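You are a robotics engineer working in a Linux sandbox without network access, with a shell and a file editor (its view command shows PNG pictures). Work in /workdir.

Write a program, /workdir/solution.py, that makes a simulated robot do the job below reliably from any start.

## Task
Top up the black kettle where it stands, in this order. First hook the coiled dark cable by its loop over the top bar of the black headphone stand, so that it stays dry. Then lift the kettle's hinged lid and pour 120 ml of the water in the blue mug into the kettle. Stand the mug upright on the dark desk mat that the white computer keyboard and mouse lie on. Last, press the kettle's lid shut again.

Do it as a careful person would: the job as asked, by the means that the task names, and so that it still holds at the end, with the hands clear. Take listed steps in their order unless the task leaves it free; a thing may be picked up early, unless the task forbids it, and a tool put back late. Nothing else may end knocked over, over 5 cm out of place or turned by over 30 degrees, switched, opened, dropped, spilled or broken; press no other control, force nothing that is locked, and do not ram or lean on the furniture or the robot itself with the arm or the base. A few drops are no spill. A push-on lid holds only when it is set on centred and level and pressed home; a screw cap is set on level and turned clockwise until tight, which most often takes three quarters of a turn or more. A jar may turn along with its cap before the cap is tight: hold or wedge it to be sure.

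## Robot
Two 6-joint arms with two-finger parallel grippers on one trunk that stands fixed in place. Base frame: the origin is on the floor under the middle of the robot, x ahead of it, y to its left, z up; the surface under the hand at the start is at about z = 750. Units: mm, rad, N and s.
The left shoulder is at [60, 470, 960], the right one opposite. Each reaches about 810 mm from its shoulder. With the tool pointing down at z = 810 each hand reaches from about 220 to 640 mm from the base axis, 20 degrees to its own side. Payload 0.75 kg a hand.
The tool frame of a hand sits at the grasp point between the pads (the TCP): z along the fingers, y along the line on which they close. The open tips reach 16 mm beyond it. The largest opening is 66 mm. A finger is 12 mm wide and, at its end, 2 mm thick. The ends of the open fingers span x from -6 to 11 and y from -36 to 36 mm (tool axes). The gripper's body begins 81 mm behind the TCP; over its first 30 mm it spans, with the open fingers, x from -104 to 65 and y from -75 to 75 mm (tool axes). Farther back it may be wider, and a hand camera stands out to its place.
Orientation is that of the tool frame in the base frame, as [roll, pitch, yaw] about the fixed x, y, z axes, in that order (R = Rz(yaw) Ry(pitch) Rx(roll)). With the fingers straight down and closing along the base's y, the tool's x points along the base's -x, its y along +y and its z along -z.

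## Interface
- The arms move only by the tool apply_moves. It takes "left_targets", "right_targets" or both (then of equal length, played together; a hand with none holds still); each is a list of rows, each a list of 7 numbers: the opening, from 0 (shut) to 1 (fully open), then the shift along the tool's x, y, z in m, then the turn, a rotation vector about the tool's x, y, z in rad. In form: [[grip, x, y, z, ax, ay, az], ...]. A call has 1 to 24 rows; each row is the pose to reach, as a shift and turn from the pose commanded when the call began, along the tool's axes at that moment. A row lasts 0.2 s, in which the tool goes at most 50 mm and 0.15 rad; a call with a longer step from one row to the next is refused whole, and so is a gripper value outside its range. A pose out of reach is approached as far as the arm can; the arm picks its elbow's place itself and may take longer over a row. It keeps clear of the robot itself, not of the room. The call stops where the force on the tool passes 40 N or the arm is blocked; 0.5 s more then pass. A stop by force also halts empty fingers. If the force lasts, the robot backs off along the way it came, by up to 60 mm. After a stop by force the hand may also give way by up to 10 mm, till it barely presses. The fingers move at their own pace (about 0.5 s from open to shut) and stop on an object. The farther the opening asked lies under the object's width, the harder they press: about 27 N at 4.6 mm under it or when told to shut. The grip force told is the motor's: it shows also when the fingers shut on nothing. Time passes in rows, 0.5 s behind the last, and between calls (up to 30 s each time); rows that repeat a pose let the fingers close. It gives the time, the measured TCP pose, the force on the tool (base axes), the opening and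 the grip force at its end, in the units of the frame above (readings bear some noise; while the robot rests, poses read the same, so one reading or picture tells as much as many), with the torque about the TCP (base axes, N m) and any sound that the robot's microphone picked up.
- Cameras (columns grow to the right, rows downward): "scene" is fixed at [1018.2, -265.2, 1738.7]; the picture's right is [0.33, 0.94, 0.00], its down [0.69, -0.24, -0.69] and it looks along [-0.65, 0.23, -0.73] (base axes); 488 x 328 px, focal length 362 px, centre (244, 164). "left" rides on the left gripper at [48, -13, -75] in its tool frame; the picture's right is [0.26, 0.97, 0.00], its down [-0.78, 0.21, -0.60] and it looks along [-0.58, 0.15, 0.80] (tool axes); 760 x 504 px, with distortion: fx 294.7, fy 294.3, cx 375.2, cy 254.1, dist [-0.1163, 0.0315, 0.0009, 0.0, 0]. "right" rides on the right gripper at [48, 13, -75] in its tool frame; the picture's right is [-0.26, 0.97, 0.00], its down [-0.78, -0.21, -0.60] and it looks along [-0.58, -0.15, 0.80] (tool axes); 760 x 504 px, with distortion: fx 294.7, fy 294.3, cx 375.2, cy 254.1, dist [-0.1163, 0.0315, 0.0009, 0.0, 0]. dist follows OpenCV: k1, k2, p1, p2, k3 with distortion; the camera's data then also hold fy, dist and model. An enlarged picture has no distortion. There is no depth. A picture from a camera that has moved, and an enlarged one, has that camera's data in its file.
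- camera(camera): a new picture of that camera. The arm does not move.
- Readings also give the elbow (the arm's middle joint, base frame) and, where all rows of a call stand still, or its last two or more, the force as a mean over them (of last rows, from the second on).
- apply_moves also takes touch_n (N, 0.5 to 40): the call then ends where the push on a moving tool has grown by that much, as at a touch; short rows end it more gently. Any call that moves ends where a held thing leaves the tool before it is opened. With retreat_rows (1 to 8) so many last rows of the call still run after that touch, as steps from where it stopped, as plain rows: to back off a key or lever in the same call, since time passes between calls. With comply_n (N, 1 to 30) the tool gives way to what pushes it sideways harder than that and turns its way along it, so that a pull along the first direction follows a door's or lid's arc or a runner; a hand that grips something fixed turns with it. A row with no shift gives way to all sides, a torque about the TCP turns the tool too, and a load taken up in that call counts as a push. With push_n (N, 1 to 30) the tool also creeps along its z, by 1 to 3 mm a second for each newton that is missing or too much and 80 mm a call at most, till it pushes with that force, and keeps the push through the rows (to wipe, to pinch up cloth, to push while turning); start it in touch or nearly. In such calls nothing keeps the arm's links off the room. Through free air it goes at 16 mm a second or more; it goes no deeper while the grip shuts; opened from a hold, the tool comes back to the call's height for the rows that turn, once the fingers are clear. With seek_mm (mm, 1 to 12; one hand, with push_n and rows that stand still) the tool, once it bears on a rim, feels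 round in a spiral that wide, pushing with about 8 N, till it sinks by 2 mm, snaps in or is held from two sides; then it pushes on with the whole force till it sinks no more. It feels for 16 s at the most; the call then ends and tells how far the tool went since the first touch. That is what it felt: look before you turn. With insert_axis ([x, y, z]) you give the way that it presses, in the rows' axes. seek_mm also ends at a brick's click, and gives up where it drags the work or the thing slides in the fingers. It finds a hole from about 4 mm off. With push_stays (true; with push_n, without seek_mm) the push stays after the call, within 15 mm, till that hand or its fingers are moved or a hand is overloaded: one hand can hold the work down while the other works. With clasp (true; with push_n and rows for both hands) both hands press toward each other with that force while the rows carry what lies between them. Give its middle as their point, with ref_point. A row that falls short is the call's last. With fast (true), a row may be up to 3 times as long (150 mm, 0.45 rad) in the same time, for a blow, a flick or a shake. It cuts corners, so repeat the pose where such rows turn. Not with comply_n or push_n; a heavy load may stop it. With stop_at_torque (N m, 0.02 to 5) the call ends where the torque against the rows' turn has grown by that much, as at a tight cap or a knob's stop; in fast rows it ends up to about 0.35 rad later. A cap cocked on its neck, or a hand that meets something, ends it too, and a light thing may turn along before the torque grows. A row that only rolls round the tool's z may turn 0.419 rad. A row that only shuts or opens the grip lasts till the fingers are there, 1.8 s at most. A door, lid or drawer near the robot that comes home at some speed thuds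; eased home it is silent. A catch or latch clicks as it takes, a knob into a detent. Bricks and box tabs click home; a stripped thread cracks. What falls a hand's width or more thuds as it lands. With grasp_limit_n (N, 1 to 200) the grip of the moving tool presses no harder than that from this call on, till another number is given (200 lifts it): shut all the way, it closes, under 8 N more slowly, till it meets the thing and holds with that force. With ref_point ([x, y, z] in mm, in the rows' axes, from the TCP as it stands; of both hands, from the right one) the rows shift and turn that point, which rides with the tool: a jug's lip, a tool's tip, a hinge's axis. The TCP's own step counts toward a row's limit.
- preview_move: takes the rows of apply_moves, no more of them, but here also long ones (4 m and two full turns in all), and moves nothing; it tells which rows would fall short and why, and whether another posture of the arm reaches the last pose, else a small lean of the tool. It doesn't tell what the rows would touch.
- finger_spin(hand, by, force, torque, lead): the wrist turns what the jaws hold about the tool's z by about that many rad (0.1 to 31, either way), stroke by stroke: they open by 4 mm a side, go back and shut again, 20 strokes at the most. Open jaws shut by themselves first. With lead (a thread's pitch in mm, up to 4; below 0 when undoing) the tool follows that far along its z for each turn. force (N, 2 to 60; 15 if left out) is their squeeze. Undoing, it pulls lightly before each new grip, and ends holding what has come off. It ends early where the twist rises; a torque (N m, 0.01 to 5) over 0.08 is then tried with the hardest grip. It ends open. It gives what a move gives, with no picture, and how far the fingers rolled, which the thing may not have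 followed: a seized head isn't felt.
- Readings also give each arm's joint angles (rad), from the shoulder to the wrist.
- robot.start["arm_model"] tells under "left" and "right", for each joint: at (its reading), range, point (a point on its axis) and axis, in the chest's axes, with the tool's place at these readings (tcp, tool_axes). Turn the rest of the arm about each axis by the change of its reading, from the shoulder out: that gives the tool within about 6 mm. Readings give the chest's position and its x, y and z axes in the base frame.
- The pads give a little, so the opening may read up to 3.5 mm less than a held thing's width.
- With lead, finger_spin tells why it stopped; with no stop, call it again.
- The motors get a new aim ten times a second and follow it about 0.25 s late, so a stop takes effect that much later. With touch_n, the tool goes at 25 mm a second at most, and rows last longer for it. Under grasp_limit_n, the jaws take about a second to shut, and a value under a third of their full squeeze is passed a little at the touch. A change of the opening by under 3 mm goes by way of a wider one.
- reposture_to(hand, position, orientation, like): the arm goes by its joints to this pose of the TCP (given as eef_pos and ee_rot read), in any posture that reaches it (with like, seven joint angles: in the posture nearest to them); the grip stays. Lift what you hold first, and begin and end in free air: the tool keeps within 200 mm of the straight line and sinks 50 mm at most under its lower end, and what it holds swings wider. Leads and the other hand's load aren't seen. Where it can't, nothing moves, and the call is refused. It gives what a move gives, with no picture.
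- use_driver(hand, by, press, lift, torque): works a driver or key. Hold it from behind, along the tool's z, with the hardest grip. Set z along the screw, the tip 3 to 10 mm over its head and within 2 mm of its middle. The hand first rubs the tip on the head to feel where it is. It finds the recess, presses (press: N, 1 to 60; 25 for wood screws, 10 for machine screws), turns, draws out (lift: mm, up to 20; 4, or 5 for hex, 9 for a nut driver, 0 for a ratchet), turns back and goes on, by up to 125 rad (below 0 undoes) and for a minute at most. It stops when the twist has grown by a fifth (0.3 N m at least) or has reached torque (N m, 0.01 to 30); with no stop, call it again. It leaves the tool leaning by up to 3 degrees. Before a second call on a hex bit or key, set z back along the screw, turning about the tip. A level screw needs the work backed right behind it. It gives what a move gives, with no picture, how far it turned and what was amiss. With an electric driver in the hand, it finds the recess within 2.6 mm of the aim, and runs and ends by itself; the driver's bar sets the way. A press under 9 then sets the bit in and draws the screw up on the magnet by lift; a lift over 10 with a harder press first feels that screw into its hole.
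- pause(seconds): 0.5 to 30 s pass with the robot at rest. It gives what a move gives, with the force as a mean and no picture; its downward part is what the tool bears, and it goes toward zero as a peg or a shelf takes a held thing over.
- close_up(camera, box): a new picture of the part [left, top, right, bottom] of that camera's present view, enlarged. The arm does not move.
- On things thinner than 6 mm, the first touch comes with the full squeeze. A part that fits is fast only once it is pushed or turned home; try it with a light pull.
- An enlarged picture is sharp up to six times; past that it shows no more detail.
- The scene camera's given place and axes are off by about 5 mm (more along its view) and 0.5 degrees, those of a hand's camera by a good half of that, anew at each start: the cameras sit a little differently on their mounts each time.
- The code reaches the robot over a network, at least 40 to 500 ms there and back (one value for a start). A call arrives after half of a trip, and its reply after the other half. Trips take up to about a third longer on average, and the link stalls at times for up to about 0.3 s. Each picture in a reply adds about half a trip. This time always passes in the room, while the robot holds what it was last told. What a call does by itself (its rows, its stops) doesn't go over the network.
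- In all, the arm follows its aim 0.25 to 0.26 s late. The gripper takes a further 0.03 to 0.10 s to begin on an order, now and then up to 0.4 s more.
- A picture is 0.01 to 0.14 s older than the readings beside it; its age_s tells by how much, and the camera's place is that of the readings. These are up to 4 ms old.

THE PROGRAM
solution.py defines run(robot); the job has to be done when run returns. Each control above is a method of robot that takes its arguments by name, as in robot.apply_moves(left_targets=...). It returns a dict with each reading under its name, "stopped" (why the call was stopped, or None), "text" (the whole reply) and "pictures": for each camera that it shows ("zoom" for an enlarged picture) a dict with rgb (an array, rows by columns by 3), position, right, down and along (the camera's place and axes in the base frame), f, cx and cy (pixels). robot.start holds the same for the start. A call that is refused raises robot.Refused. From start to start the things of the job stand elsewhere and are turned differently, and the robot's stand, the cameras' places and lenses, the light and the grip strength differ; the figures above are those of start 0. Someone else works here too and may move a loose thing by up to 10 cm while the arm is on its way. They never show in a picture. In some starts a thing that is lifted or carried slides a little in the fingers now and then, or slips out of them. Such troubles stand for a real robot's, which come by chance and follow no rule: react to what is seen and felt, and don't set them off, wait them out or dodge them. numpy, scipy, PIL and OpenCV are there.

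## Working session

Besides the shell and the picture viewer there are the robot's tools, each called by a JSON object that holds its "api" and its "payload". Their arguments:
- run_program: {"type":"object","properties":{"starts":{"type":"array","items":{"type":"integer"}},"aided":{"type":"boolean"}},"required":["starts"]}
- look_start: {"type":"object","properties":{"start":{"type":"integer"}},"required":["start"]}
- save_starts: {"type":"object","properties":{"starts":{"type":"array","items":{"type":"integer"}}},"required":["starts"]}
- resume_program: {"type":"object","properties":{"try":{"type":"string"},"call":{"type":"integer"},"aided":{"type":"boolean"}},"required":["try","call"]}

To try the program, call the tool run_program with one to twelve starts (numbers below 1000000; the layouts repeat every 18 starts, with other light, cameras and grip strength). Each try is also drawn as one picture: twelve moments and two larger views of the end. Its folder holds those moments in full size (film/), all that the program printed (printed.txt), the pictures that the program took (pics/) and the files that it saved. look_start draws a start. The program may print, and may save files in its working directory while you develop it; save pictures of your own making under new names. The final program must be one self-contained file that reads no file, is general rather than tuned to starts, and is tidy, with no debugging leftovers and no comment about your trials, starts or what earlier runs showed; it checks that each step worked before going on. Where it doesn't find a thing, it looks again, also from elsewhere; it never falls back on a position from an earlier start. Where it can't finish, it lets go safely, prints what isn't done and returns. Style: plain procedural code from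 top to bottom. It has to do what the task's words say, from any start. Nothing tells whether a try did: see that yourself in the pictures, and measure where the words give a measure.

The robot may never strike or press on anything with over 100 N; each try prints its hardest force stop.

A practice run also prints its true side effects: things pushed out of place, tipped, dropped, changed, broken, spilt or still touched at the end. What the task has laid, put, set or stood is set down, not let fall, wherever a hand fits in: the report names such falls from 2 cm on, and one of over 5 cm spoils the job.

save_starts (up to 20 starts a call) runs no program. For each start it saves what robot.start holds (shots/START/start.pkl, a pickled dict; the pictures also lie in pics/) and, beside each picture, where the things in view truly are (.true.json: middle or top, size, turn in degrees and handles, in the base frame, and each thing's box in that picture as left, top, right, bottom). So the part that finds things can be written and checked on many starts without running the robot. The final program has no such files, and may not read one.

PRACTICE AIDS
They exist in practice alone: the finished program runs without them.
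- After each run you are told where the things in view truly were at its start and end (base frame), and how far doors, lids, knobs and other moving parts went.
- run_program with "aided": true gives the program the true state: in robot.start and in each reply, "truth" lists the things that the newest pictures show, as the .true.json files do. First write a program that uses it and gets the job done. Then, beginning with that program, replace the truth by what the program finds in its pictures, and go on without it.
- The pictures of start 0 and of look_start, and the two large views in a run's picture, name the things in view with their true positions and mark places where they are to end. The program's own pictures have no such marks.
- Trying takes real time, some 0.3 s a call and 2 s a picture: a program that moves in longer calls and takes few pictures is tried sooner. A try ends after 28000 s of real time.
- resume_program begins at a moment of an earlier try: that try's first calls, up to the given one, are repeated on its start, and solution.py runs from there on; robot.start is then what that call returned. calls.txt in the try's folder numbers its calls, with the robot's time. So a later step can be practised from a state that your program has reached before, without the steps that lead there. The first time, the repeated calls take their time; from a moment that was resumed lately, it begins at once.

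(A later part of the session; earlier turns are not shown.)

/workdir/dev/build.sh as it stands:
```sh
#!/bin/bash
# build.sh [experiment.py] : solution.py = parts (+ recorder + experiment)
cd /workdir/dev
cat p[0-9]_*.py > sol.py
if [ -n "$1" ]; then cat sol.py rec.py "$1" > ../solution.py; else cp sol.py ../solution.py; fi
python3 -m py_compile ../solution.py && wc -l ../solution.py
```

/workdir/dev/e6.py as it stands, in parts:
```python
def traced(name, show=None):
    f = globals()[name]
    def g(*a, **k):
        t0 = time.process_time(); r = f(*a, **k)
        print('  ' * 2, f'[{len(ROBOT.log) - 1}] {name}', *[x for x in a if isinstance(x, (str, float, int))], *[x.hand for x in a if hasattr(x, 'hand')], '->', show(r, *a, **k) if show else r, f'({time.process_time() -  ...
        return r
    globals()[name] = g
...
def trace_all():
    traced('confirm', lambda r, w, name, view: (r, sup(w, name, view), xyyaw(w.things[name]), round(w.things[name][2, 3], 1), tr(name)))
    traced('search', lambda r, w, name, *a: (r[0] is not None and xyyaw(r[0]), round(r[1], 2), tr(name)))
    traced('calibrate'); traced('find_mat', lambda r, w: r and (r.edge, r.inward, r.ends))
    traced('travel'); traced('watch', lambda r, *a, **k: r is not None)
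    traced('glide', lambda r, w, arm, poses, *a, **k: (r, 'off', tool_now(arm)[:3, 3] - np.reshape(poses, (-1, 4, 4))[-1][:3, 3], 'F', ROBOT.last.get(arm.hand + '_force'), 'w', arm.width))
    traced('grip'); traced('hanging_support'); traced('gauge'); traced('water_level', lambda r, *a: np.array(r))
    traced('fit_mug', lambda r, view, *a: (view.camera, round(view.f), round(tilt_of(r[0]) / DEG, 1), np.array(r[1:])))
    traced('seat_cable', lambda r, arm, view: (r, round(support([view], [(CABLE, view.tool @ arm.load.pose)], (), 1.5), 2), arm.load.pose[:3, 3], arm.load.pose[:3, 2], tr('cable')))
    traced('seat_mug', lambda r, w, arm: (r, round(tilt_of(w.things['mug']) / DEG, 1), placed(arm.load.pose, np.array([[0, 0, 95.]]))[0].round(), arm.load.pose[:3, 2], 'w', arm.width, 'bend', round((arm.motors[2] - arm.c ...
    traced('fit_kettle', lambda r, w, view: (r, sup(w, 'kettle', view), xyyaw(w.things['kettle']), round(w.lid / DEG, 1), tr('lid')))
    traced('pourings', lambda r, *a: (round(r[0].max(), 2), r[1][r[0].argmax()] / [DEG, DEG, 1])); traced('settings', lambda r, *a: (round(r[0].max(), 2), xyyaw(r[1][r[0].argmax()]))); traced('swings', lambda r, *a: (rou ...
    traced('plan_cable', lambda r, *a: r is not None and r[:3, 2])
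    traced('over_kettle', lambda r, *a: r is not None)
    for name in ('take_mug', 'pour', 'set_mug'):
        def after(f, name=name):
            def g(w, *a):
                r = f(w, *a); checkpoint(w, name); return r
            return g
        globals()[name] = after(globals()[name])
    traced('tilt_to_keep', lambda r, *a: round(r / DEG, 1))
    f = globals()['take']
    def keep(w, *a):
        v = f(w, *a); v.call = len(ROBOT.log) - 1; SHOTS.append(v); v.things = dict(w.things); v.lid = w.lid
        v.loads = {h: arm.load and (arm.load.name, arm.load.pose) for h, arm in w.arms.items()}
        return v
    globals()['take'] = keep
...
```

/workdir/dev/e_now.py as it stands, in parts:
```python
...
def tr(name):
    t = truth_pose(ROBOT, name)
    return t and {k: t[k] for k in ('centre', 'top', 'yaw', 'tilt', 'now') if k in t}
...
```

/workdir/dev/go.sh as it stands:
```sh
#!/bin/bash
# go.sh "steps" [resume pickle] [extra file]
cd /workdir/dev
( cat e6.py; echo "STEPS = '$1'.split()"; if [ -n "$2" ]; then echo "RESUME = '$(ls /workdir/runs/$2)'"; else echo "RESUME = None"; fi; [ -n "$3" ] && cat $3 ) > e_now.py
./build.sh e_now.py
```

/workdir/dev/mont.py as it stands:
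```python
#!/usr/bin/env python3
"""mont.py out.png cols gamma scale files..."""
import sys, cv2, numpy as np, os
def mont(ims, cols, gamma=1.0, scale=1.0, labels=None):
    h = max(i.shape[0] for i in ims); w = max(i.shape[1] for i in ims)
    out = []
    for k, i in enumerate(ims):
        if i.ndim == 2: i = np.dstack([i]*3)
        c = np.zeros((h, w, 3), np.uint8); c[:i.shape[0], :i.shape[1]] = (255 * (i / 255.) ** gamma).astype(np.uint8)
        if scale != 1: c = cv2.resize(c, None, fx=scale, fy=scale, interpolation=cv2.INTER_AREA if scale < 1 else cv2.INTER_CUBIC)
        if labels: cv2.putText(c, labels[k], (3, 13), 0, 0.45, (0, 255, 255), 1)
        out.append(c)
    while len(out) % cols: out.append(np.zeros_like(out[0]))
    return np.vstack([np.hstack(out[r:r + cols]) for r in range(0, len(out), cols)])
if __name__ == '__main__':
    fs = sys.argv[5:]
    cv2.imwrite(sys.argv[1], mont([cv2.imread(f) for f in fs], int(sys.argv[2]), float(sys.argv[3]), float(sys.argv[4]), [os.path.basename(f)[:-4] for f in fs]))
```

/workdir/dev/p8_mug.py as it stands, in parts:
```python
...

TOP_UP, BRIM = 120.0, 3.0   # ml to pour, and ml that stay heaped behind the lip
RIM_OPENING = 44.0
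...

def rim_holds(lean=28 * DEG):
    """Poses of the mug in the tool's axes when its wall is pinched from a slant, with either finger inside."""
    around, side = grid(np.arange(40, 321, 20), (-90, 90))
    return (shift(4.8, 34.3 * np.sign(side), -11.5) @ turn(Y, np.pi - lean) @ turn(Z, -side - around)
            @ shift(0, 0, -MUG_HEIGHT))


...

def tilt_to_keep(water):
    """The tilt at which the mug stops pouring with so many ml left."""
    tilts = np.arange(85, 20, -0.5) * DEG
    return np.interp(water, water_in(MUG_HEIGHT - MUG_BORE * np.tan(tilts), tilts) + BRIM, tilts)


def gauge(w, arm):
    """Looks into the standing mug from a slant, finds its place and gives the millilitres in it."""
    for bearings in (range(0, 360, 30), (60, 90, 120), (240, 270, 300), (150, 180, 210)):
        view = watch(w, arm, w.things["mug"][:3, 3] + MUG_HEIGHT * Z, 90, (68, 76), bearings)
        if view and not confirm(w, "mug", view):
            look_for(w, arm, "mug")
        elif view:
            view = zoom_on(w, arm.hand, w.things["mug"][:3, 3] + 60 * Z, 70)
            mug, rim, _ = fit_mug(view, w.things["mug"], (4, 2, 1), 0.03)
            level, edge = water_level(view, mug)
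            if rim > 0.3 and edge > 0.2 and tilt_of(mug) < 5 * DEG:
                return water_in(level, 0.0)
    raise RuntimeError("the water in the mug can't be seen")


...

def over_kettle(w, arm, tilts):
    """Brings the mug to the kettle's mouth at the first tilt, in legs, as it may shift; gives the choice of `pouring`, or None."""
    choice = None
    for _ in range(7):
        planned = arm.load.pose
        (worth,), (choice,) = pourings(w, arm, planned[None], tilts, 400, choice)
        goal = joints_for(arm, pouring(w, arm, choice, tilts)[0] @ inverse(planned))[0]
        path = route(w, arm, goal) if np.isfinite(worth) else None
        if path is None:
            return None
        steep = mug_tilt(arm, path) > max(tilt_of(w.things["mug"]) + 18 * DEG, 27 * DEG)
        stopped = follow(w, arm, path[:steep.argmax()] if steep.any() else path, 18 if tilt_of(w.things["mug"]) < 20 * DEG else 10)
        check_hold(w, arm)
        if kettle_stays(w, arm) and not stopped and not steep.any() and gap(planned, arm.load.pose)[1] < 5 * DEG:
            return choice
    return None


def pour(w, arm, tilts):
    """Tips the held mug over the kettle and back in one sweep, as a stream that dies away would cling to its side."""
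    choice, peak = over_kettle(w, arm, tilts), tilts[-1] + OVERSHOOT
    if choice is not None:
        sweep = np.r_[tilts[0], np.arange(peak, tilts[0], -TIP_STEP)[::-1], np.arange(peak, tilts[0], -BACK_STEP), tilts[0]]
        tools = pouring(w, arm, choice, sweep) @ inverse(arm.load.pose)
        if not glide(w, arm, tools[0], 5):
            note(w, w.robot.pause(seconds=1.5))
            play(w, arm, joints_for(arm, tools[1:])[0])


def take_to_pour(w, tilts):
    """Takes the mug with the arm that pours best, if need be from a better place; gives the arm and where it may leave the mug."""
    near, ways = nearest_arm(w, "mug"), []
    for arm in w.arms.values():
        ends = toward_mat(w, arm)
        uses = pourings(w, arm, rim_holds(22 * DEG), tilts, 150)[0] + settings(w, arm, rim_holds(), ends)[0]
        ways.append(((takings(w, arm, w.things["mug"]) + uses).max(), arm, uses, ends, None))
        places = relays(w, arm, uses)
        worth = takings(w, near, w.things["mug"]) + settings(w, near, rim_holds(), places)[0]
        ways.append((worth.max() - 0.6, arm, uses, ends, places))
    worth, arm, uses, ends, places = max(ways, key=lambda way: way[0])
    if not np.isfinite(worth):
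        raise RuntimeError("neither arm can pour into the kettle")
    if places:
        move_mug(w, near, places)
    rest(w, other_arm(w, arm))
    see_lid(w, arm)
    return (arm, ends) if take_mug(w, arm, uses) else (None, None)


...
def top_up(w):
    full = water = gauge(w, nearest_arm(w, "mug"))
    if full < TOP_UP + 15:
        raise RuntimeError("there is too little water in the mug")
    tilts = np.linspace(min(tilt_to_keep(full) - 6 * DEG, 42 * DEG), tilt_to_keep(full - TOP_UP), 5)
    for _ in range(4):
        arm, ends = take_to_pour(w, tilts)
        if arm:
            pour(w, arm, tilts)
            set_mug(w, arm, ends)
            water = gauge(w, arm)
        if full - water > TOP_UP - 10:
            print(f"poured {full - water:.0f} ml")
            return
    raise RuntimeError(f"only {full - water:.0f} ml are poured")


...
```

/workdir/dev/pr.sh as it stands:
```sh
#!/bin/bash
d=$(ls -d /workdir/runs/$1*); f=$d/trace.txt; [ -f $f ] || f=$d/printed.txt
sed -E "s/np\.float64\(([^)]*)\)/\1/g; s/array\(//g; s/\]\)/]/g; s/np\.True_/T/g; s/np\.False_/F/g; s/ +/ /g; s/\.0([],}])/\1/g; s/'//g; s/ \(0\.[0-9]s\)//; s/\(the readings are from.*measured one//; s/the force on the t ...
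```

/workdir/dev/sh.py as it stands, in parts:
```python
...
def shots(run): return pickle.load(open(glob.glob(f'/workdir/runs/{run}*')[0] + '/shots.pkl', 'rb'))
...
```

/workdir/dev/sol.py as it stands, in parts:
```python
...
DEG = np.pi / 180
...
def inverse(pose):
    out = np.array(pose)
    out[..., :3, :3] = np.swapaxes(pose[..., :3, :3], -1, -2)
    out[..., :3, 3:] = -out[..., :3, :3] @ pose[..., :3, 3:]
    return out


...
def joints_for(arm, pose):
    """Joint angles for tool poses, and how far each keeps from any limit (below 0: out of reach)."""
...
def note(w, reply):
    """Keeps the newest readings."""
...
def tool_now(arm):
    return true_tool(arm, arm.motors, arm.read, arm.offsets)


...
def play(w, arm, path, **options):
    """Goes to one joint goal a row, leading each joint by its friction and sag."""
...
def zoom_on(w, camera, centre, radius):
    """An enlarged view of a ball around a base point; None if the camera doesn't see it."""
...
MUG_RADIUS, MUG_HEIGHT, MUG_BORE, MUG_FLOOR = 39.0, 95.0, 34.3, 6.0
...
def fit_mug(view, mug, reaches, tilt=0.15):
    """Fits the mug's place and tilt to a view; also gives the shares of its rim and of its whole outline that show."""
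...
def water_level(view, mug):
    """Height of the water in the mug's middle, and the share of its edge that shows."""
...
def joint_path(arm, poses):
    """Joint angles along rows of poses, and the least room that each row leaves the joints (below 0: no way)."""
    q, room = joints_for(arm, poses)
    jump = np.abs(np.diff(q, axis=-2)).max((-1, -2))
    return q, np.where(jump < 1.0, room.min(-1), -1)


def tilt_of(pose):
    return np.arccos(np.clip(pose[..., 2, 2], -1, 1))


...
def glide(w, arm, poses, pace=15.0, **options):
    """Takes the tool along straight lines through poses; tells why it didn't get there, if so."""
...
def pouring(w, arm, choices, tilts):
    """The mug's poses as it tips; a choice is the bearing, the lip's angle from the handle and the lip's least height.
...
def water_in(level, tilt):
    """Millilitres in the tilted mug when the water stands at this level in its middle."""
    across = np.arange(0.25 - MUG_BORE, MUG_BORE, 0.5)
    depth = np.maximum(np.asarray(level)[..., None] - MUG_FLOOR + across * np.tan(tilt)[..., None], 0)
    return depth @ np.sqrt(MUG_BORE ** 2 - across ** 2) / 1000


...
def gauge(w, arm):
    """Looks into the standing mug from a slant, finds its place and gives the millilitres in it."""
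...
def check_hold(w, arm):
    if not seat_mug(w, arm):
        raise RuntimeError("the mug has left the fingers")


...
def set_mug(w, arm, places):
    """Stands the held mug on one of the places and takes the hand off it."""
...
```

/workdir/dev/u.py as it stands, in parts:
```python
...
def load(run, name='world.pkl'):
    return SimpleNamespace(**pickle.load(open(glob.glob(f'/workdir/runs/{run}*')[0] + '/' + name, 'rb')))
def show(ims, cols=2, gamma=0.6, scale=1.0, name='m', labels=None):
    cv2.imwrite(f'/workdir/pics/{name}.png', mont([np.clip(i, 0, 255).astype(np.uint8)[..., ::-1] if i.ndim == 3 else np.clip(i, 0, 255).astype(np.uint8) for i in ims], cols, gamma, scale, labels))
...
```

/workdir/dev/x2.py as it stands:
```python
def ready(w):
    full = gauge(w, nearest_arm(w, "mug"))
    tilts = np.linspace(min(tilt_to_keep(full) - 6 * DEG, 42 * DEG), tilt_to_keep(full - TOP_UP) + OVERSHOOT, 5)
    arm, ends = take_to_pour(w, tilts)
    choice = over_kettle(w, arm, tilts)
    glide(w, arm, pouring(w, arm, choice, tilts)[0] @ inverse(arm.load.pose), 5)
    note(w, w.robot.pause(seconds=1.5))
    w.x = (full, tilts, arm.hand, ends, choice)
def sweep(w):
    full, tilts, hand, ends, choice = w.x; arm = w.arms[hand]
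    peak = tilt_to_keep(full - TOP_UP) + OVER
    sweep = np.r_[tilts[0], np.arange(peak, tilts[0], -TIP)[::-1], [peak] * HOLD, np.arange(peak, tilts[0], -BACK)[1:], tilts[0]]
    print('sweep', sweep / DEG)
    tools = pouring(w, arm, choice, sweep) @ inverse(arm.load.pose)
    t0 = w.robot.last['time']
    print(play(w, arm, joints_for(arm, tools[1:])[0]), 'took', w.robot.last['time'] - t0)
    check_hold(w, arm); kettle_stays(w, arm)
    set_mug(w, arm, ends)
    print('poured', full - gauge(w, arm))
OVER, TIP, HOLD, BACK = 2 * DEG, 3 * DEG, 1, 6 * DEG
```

```bash
cd /workdir/dev; ./pr.sh 021_start7
```

```text
== ready
 [1] travel 45 left -> True
 [2] watch 90 left -> True
 [2] fit_mug 0.002 -> (left 295 0 [0.97 0.47])
 [2] confirm mug -> (T 0.65 [312.3 221.4 -0.2 ] 753.9 {[332 223 797] 0 t0})
 [3] fit_mug 0.03 -> (left 575 0.5 [0.97 0.51])
 [3] water_level -> [55.0 0.52]
 [3] gauge left -> 181.4
 [3] tilt_to_keep 181.4 -> 49.9
 [3] tilt_to_keep 61.4 -> 71.3
 [3] settings right -> (-inf [0. 0. 0.])
 [3] pourings 150 left -> (-1.52 [128.  52.2 105. ]) (2.9s)
 [3] settings left -> (-0 [649.1  520.2 -160. ])
 [3] settings left -> (-1.52 [305.8 166.2  80. ])
 [3] settings left -> (-0 [649.1  520.2 -160. ])
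 [3] pourings 150 right -> (-1.28 [232.  167.7 105. ]) (3.0s)
 [3] settings right -> (-1.14 [301.6 -73.7 140. ])
 [3] settings left -> (-3.53 [301.6 -73.7 -80. ])
 [4] travel right -> True
 [5] travel 45 left -> True
 [6] watch 150 left -> True
 [6] fit_kettle -> (True 0.53 [437.6 1.41 174.4 ] 80.5 {[390 6 1006] now: 82})
 [8] travel left -> True
 [9] fit_mug 0.002 -> (left 295 0 [0.75 0.4 ])
 [9] confirm mug -> (T 0.59 [312.8 221.2 -0.67] 753.5 {[332 223 797] 0 t0})
 [10] glide 10 left -> ([-0.16 -0.77 1.16] F [3 -0.6 5.7] w 44.5)
 [11] fit_mug 0.002 -> (left 295 0 [0.72 0.62])
 [11] confirm mug -> (T 0.55 [312.8 221.1 -0.2 ] 753.2 {[332 223 797] 0 t0})
 [12] glide 10 left -> ([-0.13 -0.85 0.28] F [0.6 -1.3 5.8] w 44.5)
 [13] grip 0 left -> 6.6
 [14] glide 4 left -> ([0.26 0.3  -6.98] F [2 -2.2 -15] w 5.9)
 [16] fit_mug -> (scene 2449 3.7 [0.33 0.42])
 [16] fit_mug 0.003 -> (left 295 3.7 [0.48 0.42])
 [16] seat_mug left -> (True 3.7 [6. 36. -9.] [0.42 0.04 -0.91] w 5.9 bend 86 F 15 {[328 223 806] 5 t4})
 [17] glide 8 left -> ([-1.04 0.11 -1.83] F [2.5 -0.6 -13.6] w 5.9)
 [19] fit_mug -> (scene 2450 0.3 [0.38 0.49])
 [19] fit_mug 0.003 -> (left 295 0.3 [0.48 0.38])
 [19] seat_mug left -> (True 0.3 [6. 37. -9.] [0.43 0.05 -0.9 ] w 5.9 bend 83 F 14 {[329 226 845] 5 t0})
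CHECKPOINT take_mug call 19
 [19] pourings 400 left -> (-1.49 [128.  47.8 105. ])
 [23] fit_mug -> (scene 1801 24.9 [0.7  0.81])
 [23] fit_mug 0.003 -> (left 295 25 [0.47 0.39])
 [23] seat_mug left -> (True 25 [6. 36. -9.] [0.43 0.05 -0.9 ] w 5.9 bend 45 F 5 {[489 69 1036] 81 t25})
 [24] fit_kettle -> (True 0.65 [441.3 -1.64 172.6] 78.8 {[390 6 1006] now: 82})
 [24] pourings 400 left -> (-1.58 [128.  55.7 105. ])
 [28] fit_mug -> (scene 1720 41.9 [0.64 0.8 ])
 [28] fit_mug 0.003 -> (left 295 41.9 [0.48 0.28])
 [28] seat_mug left -> (True 41.9 [6. 36. -9.] [0.43 0.04 -0.9 ] w 5.8 bend 51 F 3 {[488 -19 1036] 70 t42})
 [29] fit_kettle -> (True 0.62 [441.0 -0.59 173.0] 78.4 {[390 6 1006] now: 82})
 [29] pourings 400 left -> (-1.6 [128.  47.8 105. ])
 [32] fit_mug -> (scene 1735 41.8 [0.65 0.8 ])
 [32] fit_mug 0.003 -> (left 295 41.8 [0.48 0.27])
 [32] seat_mug left -> (True 41.8 [6. 36. -9.] [0.43 0.04 -0.9 ] w 5.8 bend 52 F 5 {[488 -19 1030] 71 t42})
 [33] fit_kettle -> (True 0.63 [441.2 -1.33 172.4] 78.5 {[390 6 1006] now: 82})
 [33] over_kettle left -> True (1.6s)
 [34] glide 5 left -> ([0.12 -0.2  -0.37] F [-16.4 13 -10.7] w 5.8)
CHECKPOINT ready call 35
== sweep
 [35] tilt_to_keep 61.4 -> 71.3
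sweep [42. 43.3 46.3 49.3 52.3 55.3 58.3 61.3 64.3 67.3 70.3 73.3 73.3 67.3 61.3 55.3 49.3 43.3 42. ]
None took 4.300000000000011
 [38] fit_mug -> (scene 1744 39.1 [0.62 0.78])
 [38] fit_mug 0.003 -> (left 295 39.1 [0.47 0.22])
 [38] seat_mug left -> (True 39.1 [8. 35. -11.] [0.42 -0.03 -0.91] w 5.3 bend 51 F 14 {[485 -22 1023] 73 t39})
 [39] fit_kettle -> (True 0.6 [441.1 -0.56 172.9 ] 78.3 {[390 6 1006] now: 81.9})
 [39] settings left -> (-0 [648.0 460.2 -160. ])
 [46] travel 18 left -> True (4.3s)
 [48] fit_mug -> (scene 2298 1.4 [0.79 0.69])
 [48] fit_mug 0.003 -> (left 295 1.3 [0.48 0.38])
 [48] seat_mug left -> (True 1.3 [7. 35. -10.] [0.4  -0.01 -0.91] w 5.3 bend 65 F 4 {[632 458 856] -159 t1})
 [49] glide 8 left -> ([-0.11 1.27 -0.26] F [2 0.1 3.2] w 5.3)
 [51] fit_mug -> (scene 2373 0.2 [0.78 0.76])
 [51] fit_mug 0.003 -> (left 295 0.2 [0.47 0.4 ])
 [51] seat_mug left -> (True 0.2 [7. 35. -11.] [0.4  -0.01 -0.92] w 5.3 bend 67 F 4 {[633 457 813] -155 t1})
 [52] glide 2.5 left -> ([0.78 0.56 9.81] F [-7.3 -0.1 9.5] w 5.3)
 [53] grip 44.0 left -> 44.4
 [54] glide 8 left -> ([1.74 -0.8  1.47] F [2.2 0.5 -8.7] w 44.4)
CHECKPOINT set_mug call 54
 [55] travel 45 left -> True
 [56] watch 90 left -> True
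 [56] fit_mug 0.002 -> (left 295 0 [0.97 0.45])
 [56] confirm mug -> (T 0.65 [649.1 461.1 -155.6] 756.7 {[634 456 800] -156 t0})
 [57] fit_mug 0.03 -> (left 788 0.2 [0.97 0.47])
 [57] water_level -> [31.2 0.44]
 [57] gauge left -> 93.2
poured 88.1
CHECKPOINT sweep call 57
```

```bash
cd /workdir/dev; python3 - <<'E'
from sh import *
S = shots('021')
L = pickle.load(open(glob.glob(f'/workdir/runs/021*')[0] + '/log.pkl', 'rb'))
print([(i,e[0],list(e[3])) for i,e in enumerate(L)][30:40])
print(L[36][2]['text'])
ims=[];lab=[]
for k,v in enumerate(S):
    if v.call in (18,22,31,37,47,50):
        v.cache={}
        mug=v.tool@S[k+2].loads['left'][1] if S[k+2].loads['left'] else v.tool@v.loads['left'][1]
        lv=water_level(v,mug); print(v.call,np.array(lv),water_in(lv[0],tilt_of(mug)), tilt_of(mug)/DEG)
        ims.append(v.rgb[100:,250:]); lab.append(str(v.call))
show(ims,3,0.8,1.0,labels=lab)
E
```

```text
[(30, 'apply_moves', []), (31, 'camera', ['left']), (32, 'close_up', ['zoom']), (33, 'close_up', ['zoom']), (34, 'apply_moves', []), (35, 'pause', []), (36, 'apply_moves', []), (37, 'camera', ['left']), (38, 'close_up', ['zoom']), (39, 'close_up', ['zoom'])]
time: 278.7
left_eef_pos: [499.6, -15.1, 1073.0]
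left_ee_rot: [-2.423, -0.859, -2.138]
left_force: [3.6, -2.5, -13.4]
left_wrist_torque: [-0.15, -0.18, 0.22]
left_width: 5.3
left_finger_force: 24.1
left_joint angles: [0.686, 0.534, 0.0, 1.093, 0.826, 0.726, 1.621]
left_elbow: [219.1, 339.8, 1187.7]
right_eef_pos: [173.6, -299.9, 1159.4]
right_ee_rot: [3.119, 0.009, -2.155]
right_force: [-0.8, -0.3, 0.4]
right_wrist_torque: [0.04, -0.01, 0.02]
right_width: 18.7
right_finger_force: 0.1
right_joint angles: [0.96, -0.456, 0.0, 1.674, 0.024, 1.916, -0.019]
right_elbow: [12.9, -534.3, 1256.2]
left joints allow a turn about the tool's z of: [4.712, -1.396]
chest position: [0.1, -0.0, 960.0]
chest axes: [[1.0, 0.0, -0.0001], [0.0, 1.0, 0.0], [0.0001, 0.0, 1.0]]
18 [55.3   0.21] 182.2134431171741 0.3037315747223432
22 [54.97  0.06] 180.99539275174675 24.96942138525104
31 [50.2   0.02] 163.36451867269886 41.82606125777539
37 [36.    0.01] 110.87518638402373 39.10041661402153
47 [34.59  0.26] 105.67181964877642 1.3459080403987025
50 [34.93  0.18] 106.94734347290104 0.1408753090105533
```

View /workdir/pics/m.png

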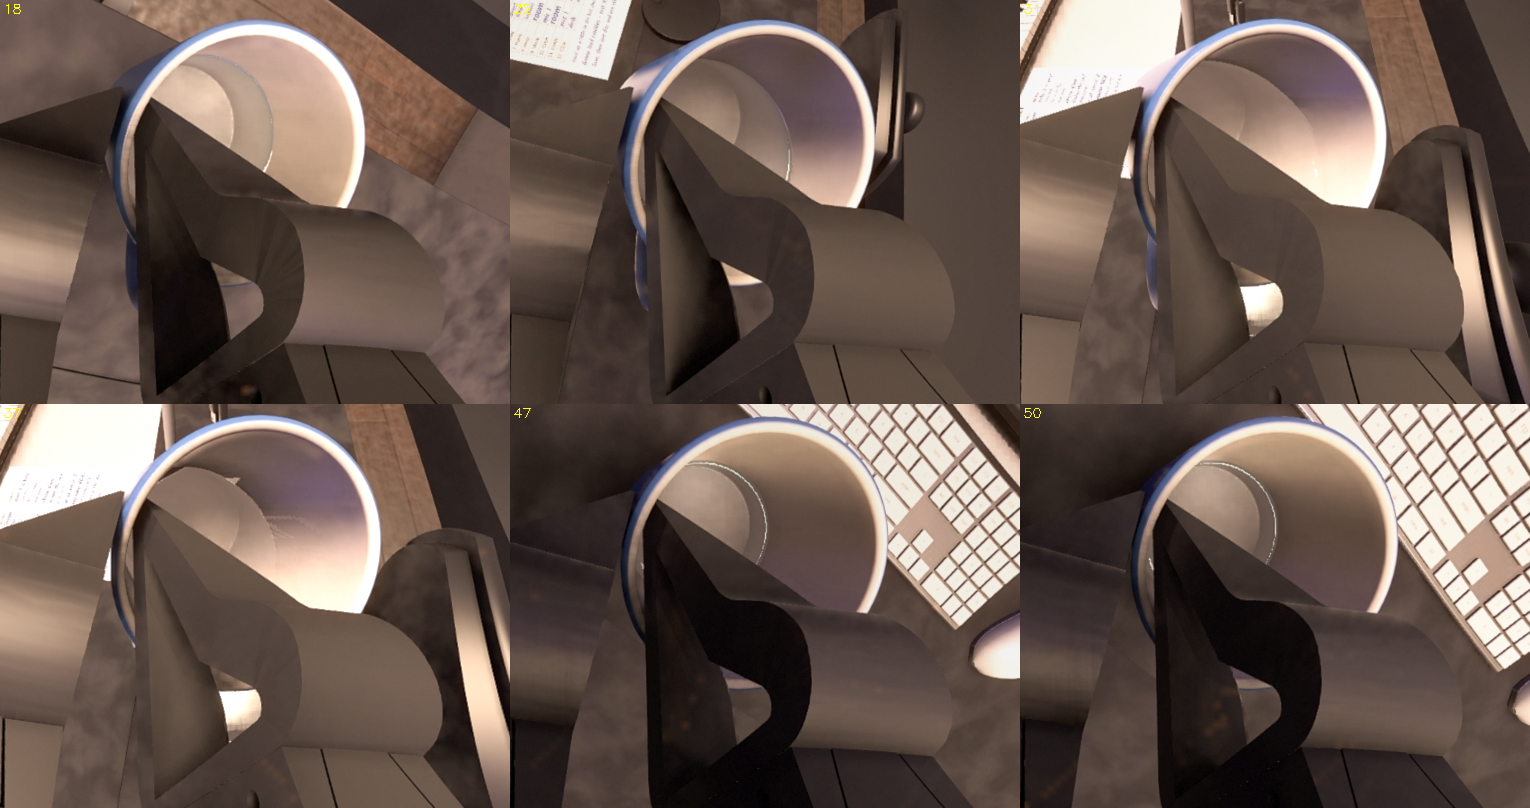

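```bash
cd /workdir/dev; cat >> x2.py <<'E'
def series(w):
    full, tilts, hand, ends, choice = w.x; arm = w.arms[hand]
    sweep = np.r_[tilts[0], np.arange(66 * DEG, tilts[0], -6 * DEG)[::-1]]
    tools = pouring(w, arm, choice, sweep) @ inverse(arm.load.pose)
    play(w, arm, joints_for(arm, tools[1:])[0]); t0 = w.robot.last['time']
    for k in range(8):
        zoom_on(w, 'scene', w.things['kettle'][:3, 3] + 250 * Z, 120)
        print('t', w.robot.last['time'] - t0, tr('mug'), tilt_of(tool_now(arm) @ arm.load.pose) / DEG)
    play(w, arm, joints_for(arm, tools[-2::-1])[0])
    check_hold(w, arm)
    set_mug(w, arm, ends)
    print('poured', full - gauge(w, arm))
E
./go.sh "series" "021_start7/ready.pkl" x2.py; sed -n 119,123p ../runs/021_start7/calls.txt
```

```text
1947 ../solution.py
119 271.0 s close_up
120 272.3 s apply_moves
121 274.4 s pause
122 278.7 s apply_moves
123 278.8 s camera
```

{"api": "resume_program", "payload": {"try": "021_start7", "call": 121, "aided": true}}

```text
start 7: the program ran to its end; ended at 329 s after 30 calls; force stops 0; side effects: none; picture: runs/022_start7/film.png
truly, at the start (base frame, mm): coiled cable middle [337.0, -213.0, 757.0], turned -49.0 degrees; headphone stand top [473.0, -252.0, 1021.0], turned -90.0 degrees; kettle lid middle [440.0, 0.0, 949.0], turned to -0.0 degrees (shut 0.0, open 82.0); mug middle [332.0, 223.0, 797.0], turned 0.0 degrees; kettle middle [412.0, 4.0, 848.0], turned 174.0 degrees; desk mat middle [716.0, 355.0, 751.0], turned -91.0 degrees; headphone stand middle [485.0, -251.0, 891.0], turned -90.0 degrees; kettle switch middle [399.0, 102.0, 772.0], turned to -0.0 degrees (shut 0.0, open 14.0)
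truly, at the end (base frame, mm): coiled cable middle [474.0, -249.0, 978.0], turned 113.0 degrees; headphone stand top [473.0, -252.0, 1021.0], turned -90.0 degrees; kettle lid middle [390.0, 6.0, 1006.0], turned to 81.9 degrees (shut 0.0, open 82.0); mug middle [634.0, 456.0, 800.0], turned -156.0 degrees; kettle middle [412.0, 4.0, 848.0], turned 174.0 degrees; desk mat middle [716.0, 355.0, 751.0], turned -91.0 degrees; space key middle [760.0, 444.0, 759.0], slid to -0.0 (shut 0.0, open 2.0); alt key middle [761.0, 516.0, 759.0], slid to -0.0 (shut 0.0, open 2.0); b key middle [779.0, 455.0, 760.0], slid to -0.0 (shut 0.0, open 2.0); n key middle [779.0, 436.0, 760.0], slid to -0.0 (shut 0.0, open 2.0); v key middle [779.0, 474.0, 760.0], slid to -0.0 (shut 0.0, open 2.0); right alt key middle [759.0, 371.0, 759.0], slid to -0.0 (shut 0.0, open 2.0); m key middle [778.0, 418.0, 760.0], slid to -0.0 (shut 0.0, open 2.0); c key middle [779.0, 492.0, 760.0], slid to -0.0 (shut 0.0, open 2.0); fn key middle [761.0, 541.0, 759.0], slid to -0.0 (shut 0.0, open 2.0); comma key middle [778.0, 399.0, 760.0], slid to -0.0 (shut 0.0, open 2.0)
truly, parts that move: kettle lid turns from 0 (shut) to 82 (open) degrees: -0 at the start, -0 to 82 on the way, 81.9 at the end; kettle switch turns from 0 (shut) to 14 (open) degrees: -0 at the start, -0 to -0 on the way, 0 at the end; number pad point key slides from 0 (shut) to 2 (open) mm: -0 at the start, -0 to -0 on the way, -0 at the end; number pad comma key slides from 0 (shut) to 2 (open) mm: -0 at the start, -0 to -0 on the way, -0 at the end; number pad zero key slides from 0 (shut) to 2 (open) mm: -0 at the start, -0 to -0 on the way, -0 at the end; number pad ok key slides from 0 (shut) to 2 (open) mm: -0 at the start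, -0 to -0 on the way, -0 at the end; arrow right key slides from 0 (shut) to 2 (open) mm: -0 at the start, -0 to -0 on the way, -0 at the end; number pad three key slides from 0 (shut) to 2 (open) mm: -0 at the start, -0 to -0 on the way, -0 at the end
poured 76.07550434199382
```

```bash
cd /workdir/dev; ./pr.sh 022_start7 | head -14; python3 - <<'E'
from sh import *
S = shots('022')
ims=[cv2.resize(v.rgb,(488,328)) for v in S[:9]]
show(ims,3,0.6,1.0,labels=[str(v.call) for v in S[:9]])
E
```

```text
== series
t 0.0 {[516 -50 1049] 58 t64} 65.3
t 0.0 {[516 -50 1049] 58 t64} 65.3
t 0.0 {[516 -50 1049] 59 t64} 65.3
t 0.0 {[516 -50 1049] 59 t64} 65.3
t 0.0 {[516 -50 1049] 59 t64} 65.3
t 0.0 {[516 -50 1049] 59 t64} 65.3
t 0.0 {[516 -50 1049] 59 t64} 65.3
t 0.0 {[516 -50 1049] 59 t64} 65.3
 [12] fit_mug -> (scene 1741 39.8 [0.63 0.79])
 [12] fit_mug 0.003 -> (left 295 39.8 [0.47 0.22])
 [12] seat_mug left -> (True 39.8 [8. 35. -11.] [0.42 -0.02 -0.91] w 5.6 bend 51 F 13 {[485 -21 1027] 72 t40})
 [12] settings left -> (-0 [648.0 460.2 -160. ])
 [19] travel 18 left -> True (3.4s)
```

View /workdir/pics/m.png

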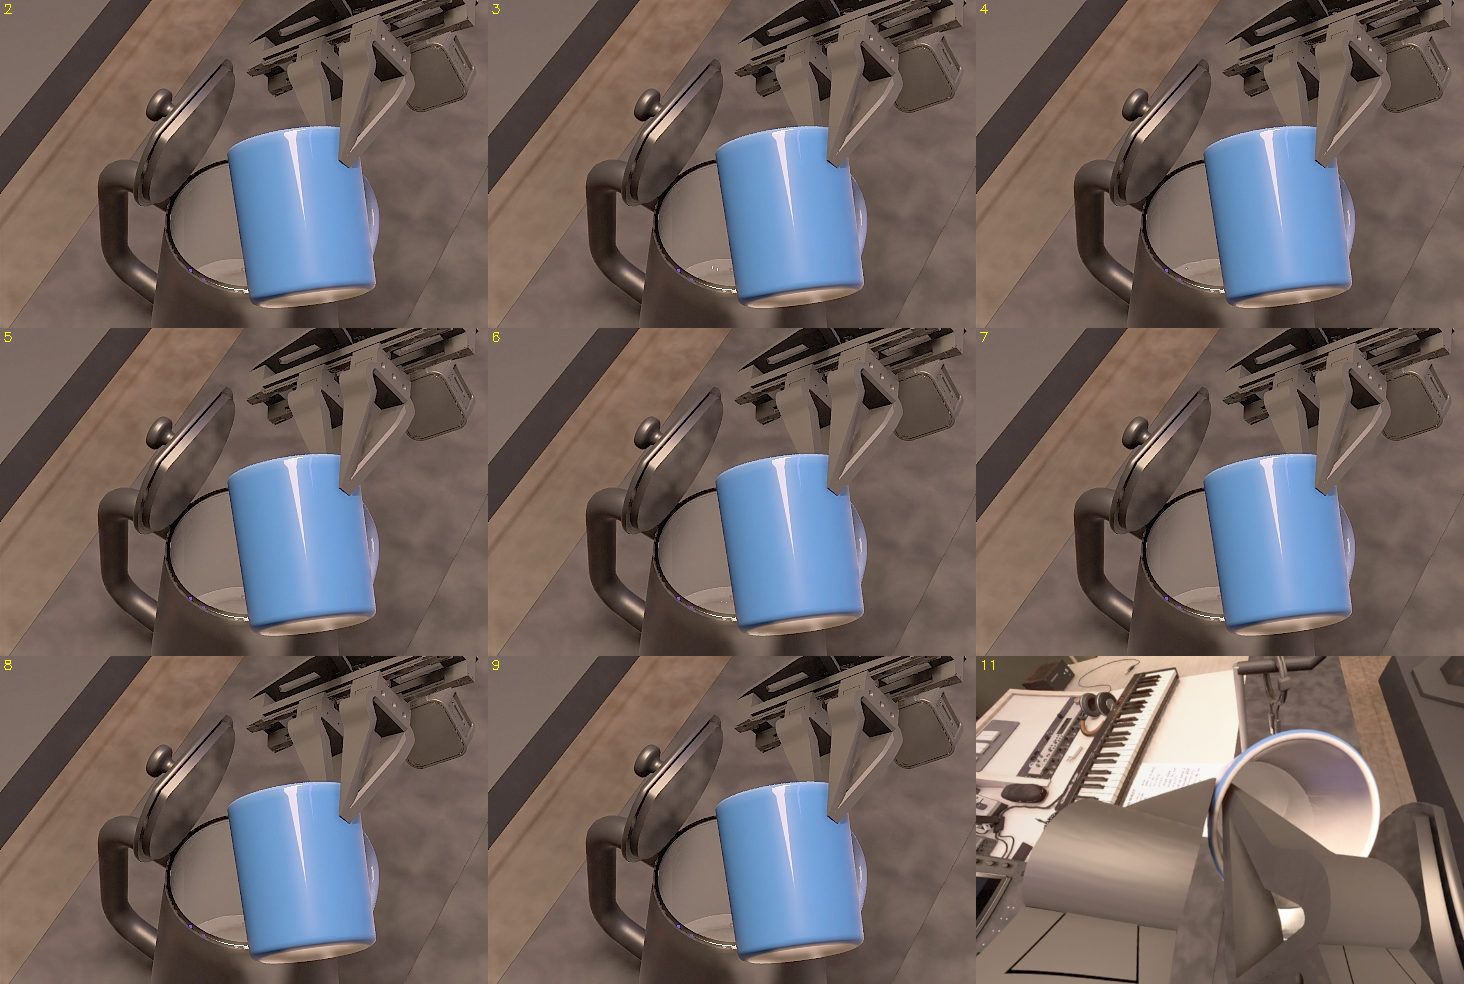

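```bash
cd /workdir/dev; sed -n 120,134p ../runs/022_start7/calls.txt; python3 - <<'E'
from u import *
for t in (60,62,63,64,65,67,69,70,71,72,73): print(t, (water_in(MUG_HEIGHT-MUG_BORE*np.tan(t*DEG), t*DEG)).round(1), end='; ')
E
```

```text
120 272.3 s apply_moves
121 274.4 s pause
122 275.9 s apply_moves
123 276.0 s close_up
124 276.2 s close_up
125 276.3 s close_up
126 276.5 s close_up
127 276.6 s close_up
128 276.8 s close_up
129 276.9 s close_up
130 277.1 s close_up
131 278.6 s apply_moves
132 278.8 s camera
133 278.9 s close_up
134 287.1 s apply_moves
60 118.2; 62 106.6; 63 101.0; 64 95.5; 65 90.0; 67 79.5; 69 69.4; 70 64.6; 71 59.8; 72 55.2; 73 50.7; 
```

```bash
cd /workdir/dev; cat > t52.py <<'E'
from sh import *
run=sys.argv[1]
S = shots(run)
L = pickle.load(open(glob.glob(f'/workdir/runs/{run}*')[0] + '/log.pkl', 'rb'))
w=load(sys.argv[2],'ready.pkl'); arm=w.arms[w.x[2]]; hold=arm.load.pose.copy()
for v in S:
    if v.camera=='scene' and v.f>1100 and v.loads[arm.hand]:
        for e in L[:v.call+1]: note(w,e[2])
        g=tool_now(arm)@hold; v.cache={}
        m,rim,sh=fit_mug(v,g,(20,12,6,3,1.5,1))
        t=[t for t in L[v.call][2].get('truth',[]) if t['name']=='mug']
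        print(v.call,'est %.1f scene %.1f (%.2f) true %s'%(tilt_of(g)/DEG,tilt_of(m)/DEG,sh,t and t[0]['tilt']), 'w',arm.width, arm.motors/DEG)
E
python3 t52.py 022 021; python3 t52.py 021 021
```

```text
2 est 65.3 scene 64.4 (0.85) true 64 w 5.7 [38.62 31.   71.68 96.77 32.09 38.39]
3 est 65.3 scene 64.5 (0.87) true 64 w 5.7 [38.62 31.   71.68 96.77 32.09 38.39]
4 est 65.3 scene 64.5 (0.85) true 64 w 5.7 [38.62 31.   71.68 96.77 32.09 38.39]
5 est 65.3 scene 64.6 (0.85) true 64 w 5.7 [38.62 31.   71.68 96.77 32.09 38.39]
6 est 65.3 scene 64.6 (0.84) true 64 w 5.7 [38.62 31.   71.68 96.77 32.09 38.39]
7 est 65.3 scene 64.6 (0.85) true 64 w 5.7 [38.62 31.   71.68 96.77 32.09 38.39]
8 est 65.3 scene 64.5 (0.85) true 64 w 5.7 [38.62 31.   71.68 96.77 32.09 38.39]
9 est 65.3 scene 64.6 (0.85) true 64 w 5.7 [38.62 31.   71.68 96.77 32.09 38.39]
12 est 41.2 scene 39.8 (0.79) true 40 w 5.6 [39.08 30.48 62.22 47.61 42.4  92.7 ]
21 est 3.5 scene 1.7 (0.71) true 1 w 5.7 [   1.72   33.4    76.2   -15.58   49.39 -146.62]
24 est 1.8 scene 0.9 (0.75) true 1 w 5.7 [   1.6    35.92   78.9   -16.5    44.12 -141.18]
16 est 3.1 scene 3.7 (0.42) true 4 w 5.9 [37.41 28.3  96.77 20.   75.4  38.27]
19 est 0.7 scene 0.3 (0.48) true 0 w 5.9 [38.9  24.41 94.48 16.5  80.62 43.49]
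23 est 24.8 scene 24.9 (0.82) true 25 w 5.9 [ 30.88  29.28  55.92  38.27  64.69 110.01]
28 est 42.0 scene 41.9 (0.82) true 42 w 5.8 [39.02 29.51 61.99 46.93 42.91 92.88]
32 est 41.9 scene 41.8 (0.80) true 42 w 5.8 [39.08 29.51 63.03 47.38 42.   92.19]
38 est 41.2 scene 39.1 (0.78) true 39 w 5.3 [39.3  30.6  62.62 47.33 41.6  92.88]
48 est 4.4 scene 1.4 (0.69) true 1 w 5.3 [   2.01   33.4    76.09  -16.67   49.79 -146.51]
51 est 3.4 scene 0.2 (0.75) true 1 w 5.3 [   2.12   37.13   78.5   -18.39   44.98 -139.52]
```

```bash
cd /workdir/dev; cat > t53.py <<'E'
from u import *
from scipy.optimize import brentq
def static(t): return water_in(MUG_HEIGHT-MUG_BORE*np.tan(t), np.asarray(t))
def sim(water, rows, k, n, B=0, tau=0.12):
    tl=np.interp(np.arange(0,len(rows)+3,0.1),range(len(rows)),rows); f=tl[0]; Q=[]
    for t in tl:
        f+=(t-f)*0.02/tau
        q=k*max(water-B-static(f*DEG),0)**n; water-=0.02*q; Q.append(q)
    return water
D=[(181.4,np.array([42,43.3,46.3,49.3,52.3,55.3,58.3,61.3,64.3,67.3,70.3,73.3,73.3,67.3,61.3,55.3,49.3,43.3,42])-2.1,93.2),
   (181.4,np.r_[42,48,54,60,[66]*9,60,54,48,42]-1.6,105.3)]
if __name__=='__main__':
  for n in (1,1.25,1.5,2):
    for B in (0,3):
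        ks=[brentq(lambda k: sim(w0,r,k,n,B)-w1,1e-3,20) for w0,r,w1 in D]
        k=np.mean(ks)
        print(n,B,np.array(ks)*100,'after 3.3 s at 67:',round(sim(183,np.r_[42,50,58,[67]*17,58,50],k,n,B),1))
E
python3 t53.py
```

```text
1 0 [135.36 108.52] after 3.3 s at 67: 81.2
1 3 [147.68 123.83] after 3.3 s at 67: 83.6
1.25 0 [53.58 46.82] after 3.3 s at 67: 83.0
1.25 3 [59.45 55.73] after 3.3 s at 67: 85.0
1.5 0 [21.16 20.55] after 3.3 s at 67: 84.6
1.5 3 [23.91 25.67] after 3.3 s at 67: 86.4
2 0 [3.3  4.18] after 3.3 s at 67: 87.1
2 3 [3.88 5.84] after 3.3 s at 67: 88.4
```

```bash
cd /workdir/dev; python3 - <<'E'
s = open('p8_mug.py').read()
old = s[s.index("TOP_UP, BRIM"):s.index("def rim_holds")]
new = '''TOP_UP, RIM_OPENING = 120.0, 44.0
FLOW = 0.21   # ml a second that run over the lip, for each (ml that stand above it) ** 1.5


'''
s = s.replace(old,new)
old = s[s.index("def tilt_to_keep"):s.index("def gauge(")]
new = '''def water_kept(tilt):
    return water_in(MUG_HEIGHT - MUG_BORE * np.tan(tilt), tilt)


def tilt_to_keep(water):
    """The tilt at which so many ml stand level with the lip."""
    tilts = np.arange(85, 20, -0.5) * DEG
    return np.interp(water, water_kept(tilts), tilts)


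def left_after(water, tilts):
    """Millilitres that stay in the mug when it goes through tilts, one a row."""
    for before, after in zip(tilts, tilts[1:]):
        for share in np.arange(0.05, 1, 0.1):
            water = water - 0.02 * FLOW * np.maximum(water - water_kept(before + share * (after - before)), 0) ** 1.5
    return water


def sweep_to_keep(water, keep, first):
    """Tilts, one a row, that tip the mug from a first tilt and bring it back with so many ml left."""
    ramp, peaks = np.linspace(0, 1, 7), np.arange(85 * DEG, first, -0.5 * DEG)
    rise = np.r_[ramp, np.ones(int(np.clip((water - keep) / 15, 0, 3))), ramp[-2::-1]]
    return first + rise * (np.interp(keep, left_after(water, first + np.outer(rise, peaks - first)), peaks) - first)


'''
s = s.replace(old,new)
s = s.replace('''def over_kettle(w, arm, tilts):
    """Brings the mug to the kettle's mouth at the first tilt, in legs, as it may shift; gives the choice of `pouring`, or None."""
    choice = None
''','''def over_kettle(w, arm, tilts, choice):
    """Brings the mug to the kettle's mouth at the first tilt, in legs, as it may shift; gives the choice of `pouring`, or None."""
''')
old = s[s.index("def pour(w, arm, tilts)"):s.index("def take_to_pour")]
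new = '''def pour(w, arm, tilts, water, goal):
    """Pours till `goal` ml are left, in brisk sweeps, as a stream that dies away would cling to the mug's side.
    The second sweep makes up for how the mug has shifted in the fingers during the first."""
    choice, tools = None, []
    for keep in ((water + goal) / 2, goal)[water - goal < 60:]:
        choice = over_kettle(w, arm, tilts, choice)
        if choice is None:
            return
        water = left_after(water, [tilt_of(tool @ arm.load.pose) for tool in tools])
        tools = pouring(w, arm, choice, sweep_to_keep(water, keep, tilts[0])) @ inverse(arm.load.pose)
        path, room = joint_path(arm, tools)
        if room < -3 * DEG or glide(w, arm, tools[0], 5):
            return
        note(w, w.robot.pause(seconds=1.5))
        if play(w, arm, path[1:]):
            glide(w, arm, tools[0], 30)
            return


'''
s = s.replace(old,new)
s = s.replace('''    tilts = np.linspace(min(tilt_to_keep(full) - 6 * DEG, 42 * DEG), tilt_to_keep(full - TOP_UP), 5)''','''    tilts = np.linspace(min(tilt_to_keep(full) - 7 * DEG, 42 * DEG), tilt_to_keep(full - TOP_UP) + 4 * DEG, 5)''')
s = s.replace("            pour(w, arm, tilts)\n","            pour(w, arm, tilts, water, full - TOP_UP)\n")
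open('p8_mug.py','w').write(s)
s = open('e6.py').read()
s = s.replace("    traced('tilt_to_keep', lambda r, *a: round(r / DEG, 1))\n","    traced('sweep_to_keep', lambda r, *a: round(r.max() / DEG, 1))\n")
open('e6.py','w').write(s)
E
./build.sh; python3 - <<'E'
from u import *
print(tilt_to_keep(183)/DEG, tilt_to_keep(63)/DEG)
for a,b in ((183,123),(123,63),(140,63),(80,63),(73,63)):
    s=sweep_to_keep(a,b,42*DEG); print(a,b,s/DEG, left_after(a,s), left_after(a,s-DEG))
print(left_after(181.4,(np.array([42,43.3,46.3,49.3,52.3,55.3,58.3,61.3,64.3,67.3,70.3,73.3,73.3,67.3,61.3,55.3,49.3,43.3,42])-2.1)*DEG), left_after(181.4,(np.r_[42,48,54,60,[66]*9,60,54,48,42]-1.6)*DEG))
E
```

```text
1836 ../solution.py
49.01998134427657 70.3284945545057
183 123 [42.   45.49 48.98 52.47 55.96 59.45 62.94 62.94 62.94 62.94 59.45 55.96 52.47 48.98 45.49 42.  ] 123.00079719114352 128.32427183287675
123 63 [42.   47.6  53.2  58.8  64.4  70.   75.59 75.59 75.59 75.59 70.   64.4  58.8  53.2  47.6  42.  ] 62.99472366056184 66.92269877510704
140 63 [42.   47.65 53.31 58.96 64.62 70.27 75.92 75.92 75.92 75.92 70.27 64.62 58.96 53.31 47.65 42.  ] 62.99591548195552 67.02593096356226
80 63 [42.   47.69 53.38 59.07 64.76 70.45 76.14 76.14 70.45 64.76 59.07 53.38 47.69 42.  ] 63.00089985797844 65.68879865109218
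73 63 [42.   47.89 53.78 59.67 65.56 71.45 77.34 71.45 65.56 59.67 53.78 47.89 42.  ] 63.00079382804919 65.07475864323507
91.87985969271638 104.36300153561857
```

```bash
cd /workdir/dev; sed -i 's/tilt_to_keep(full - TOP_UP) + 4 \* DEG/tilt_to_keep(full - TOP_UP) + 6 * DEG/' p8_mug.py; ./go.sh "survey find_things hang_cable open_lid top_up mug_to_mat shut_lid"
```

```text
1940 ../solution.py
```

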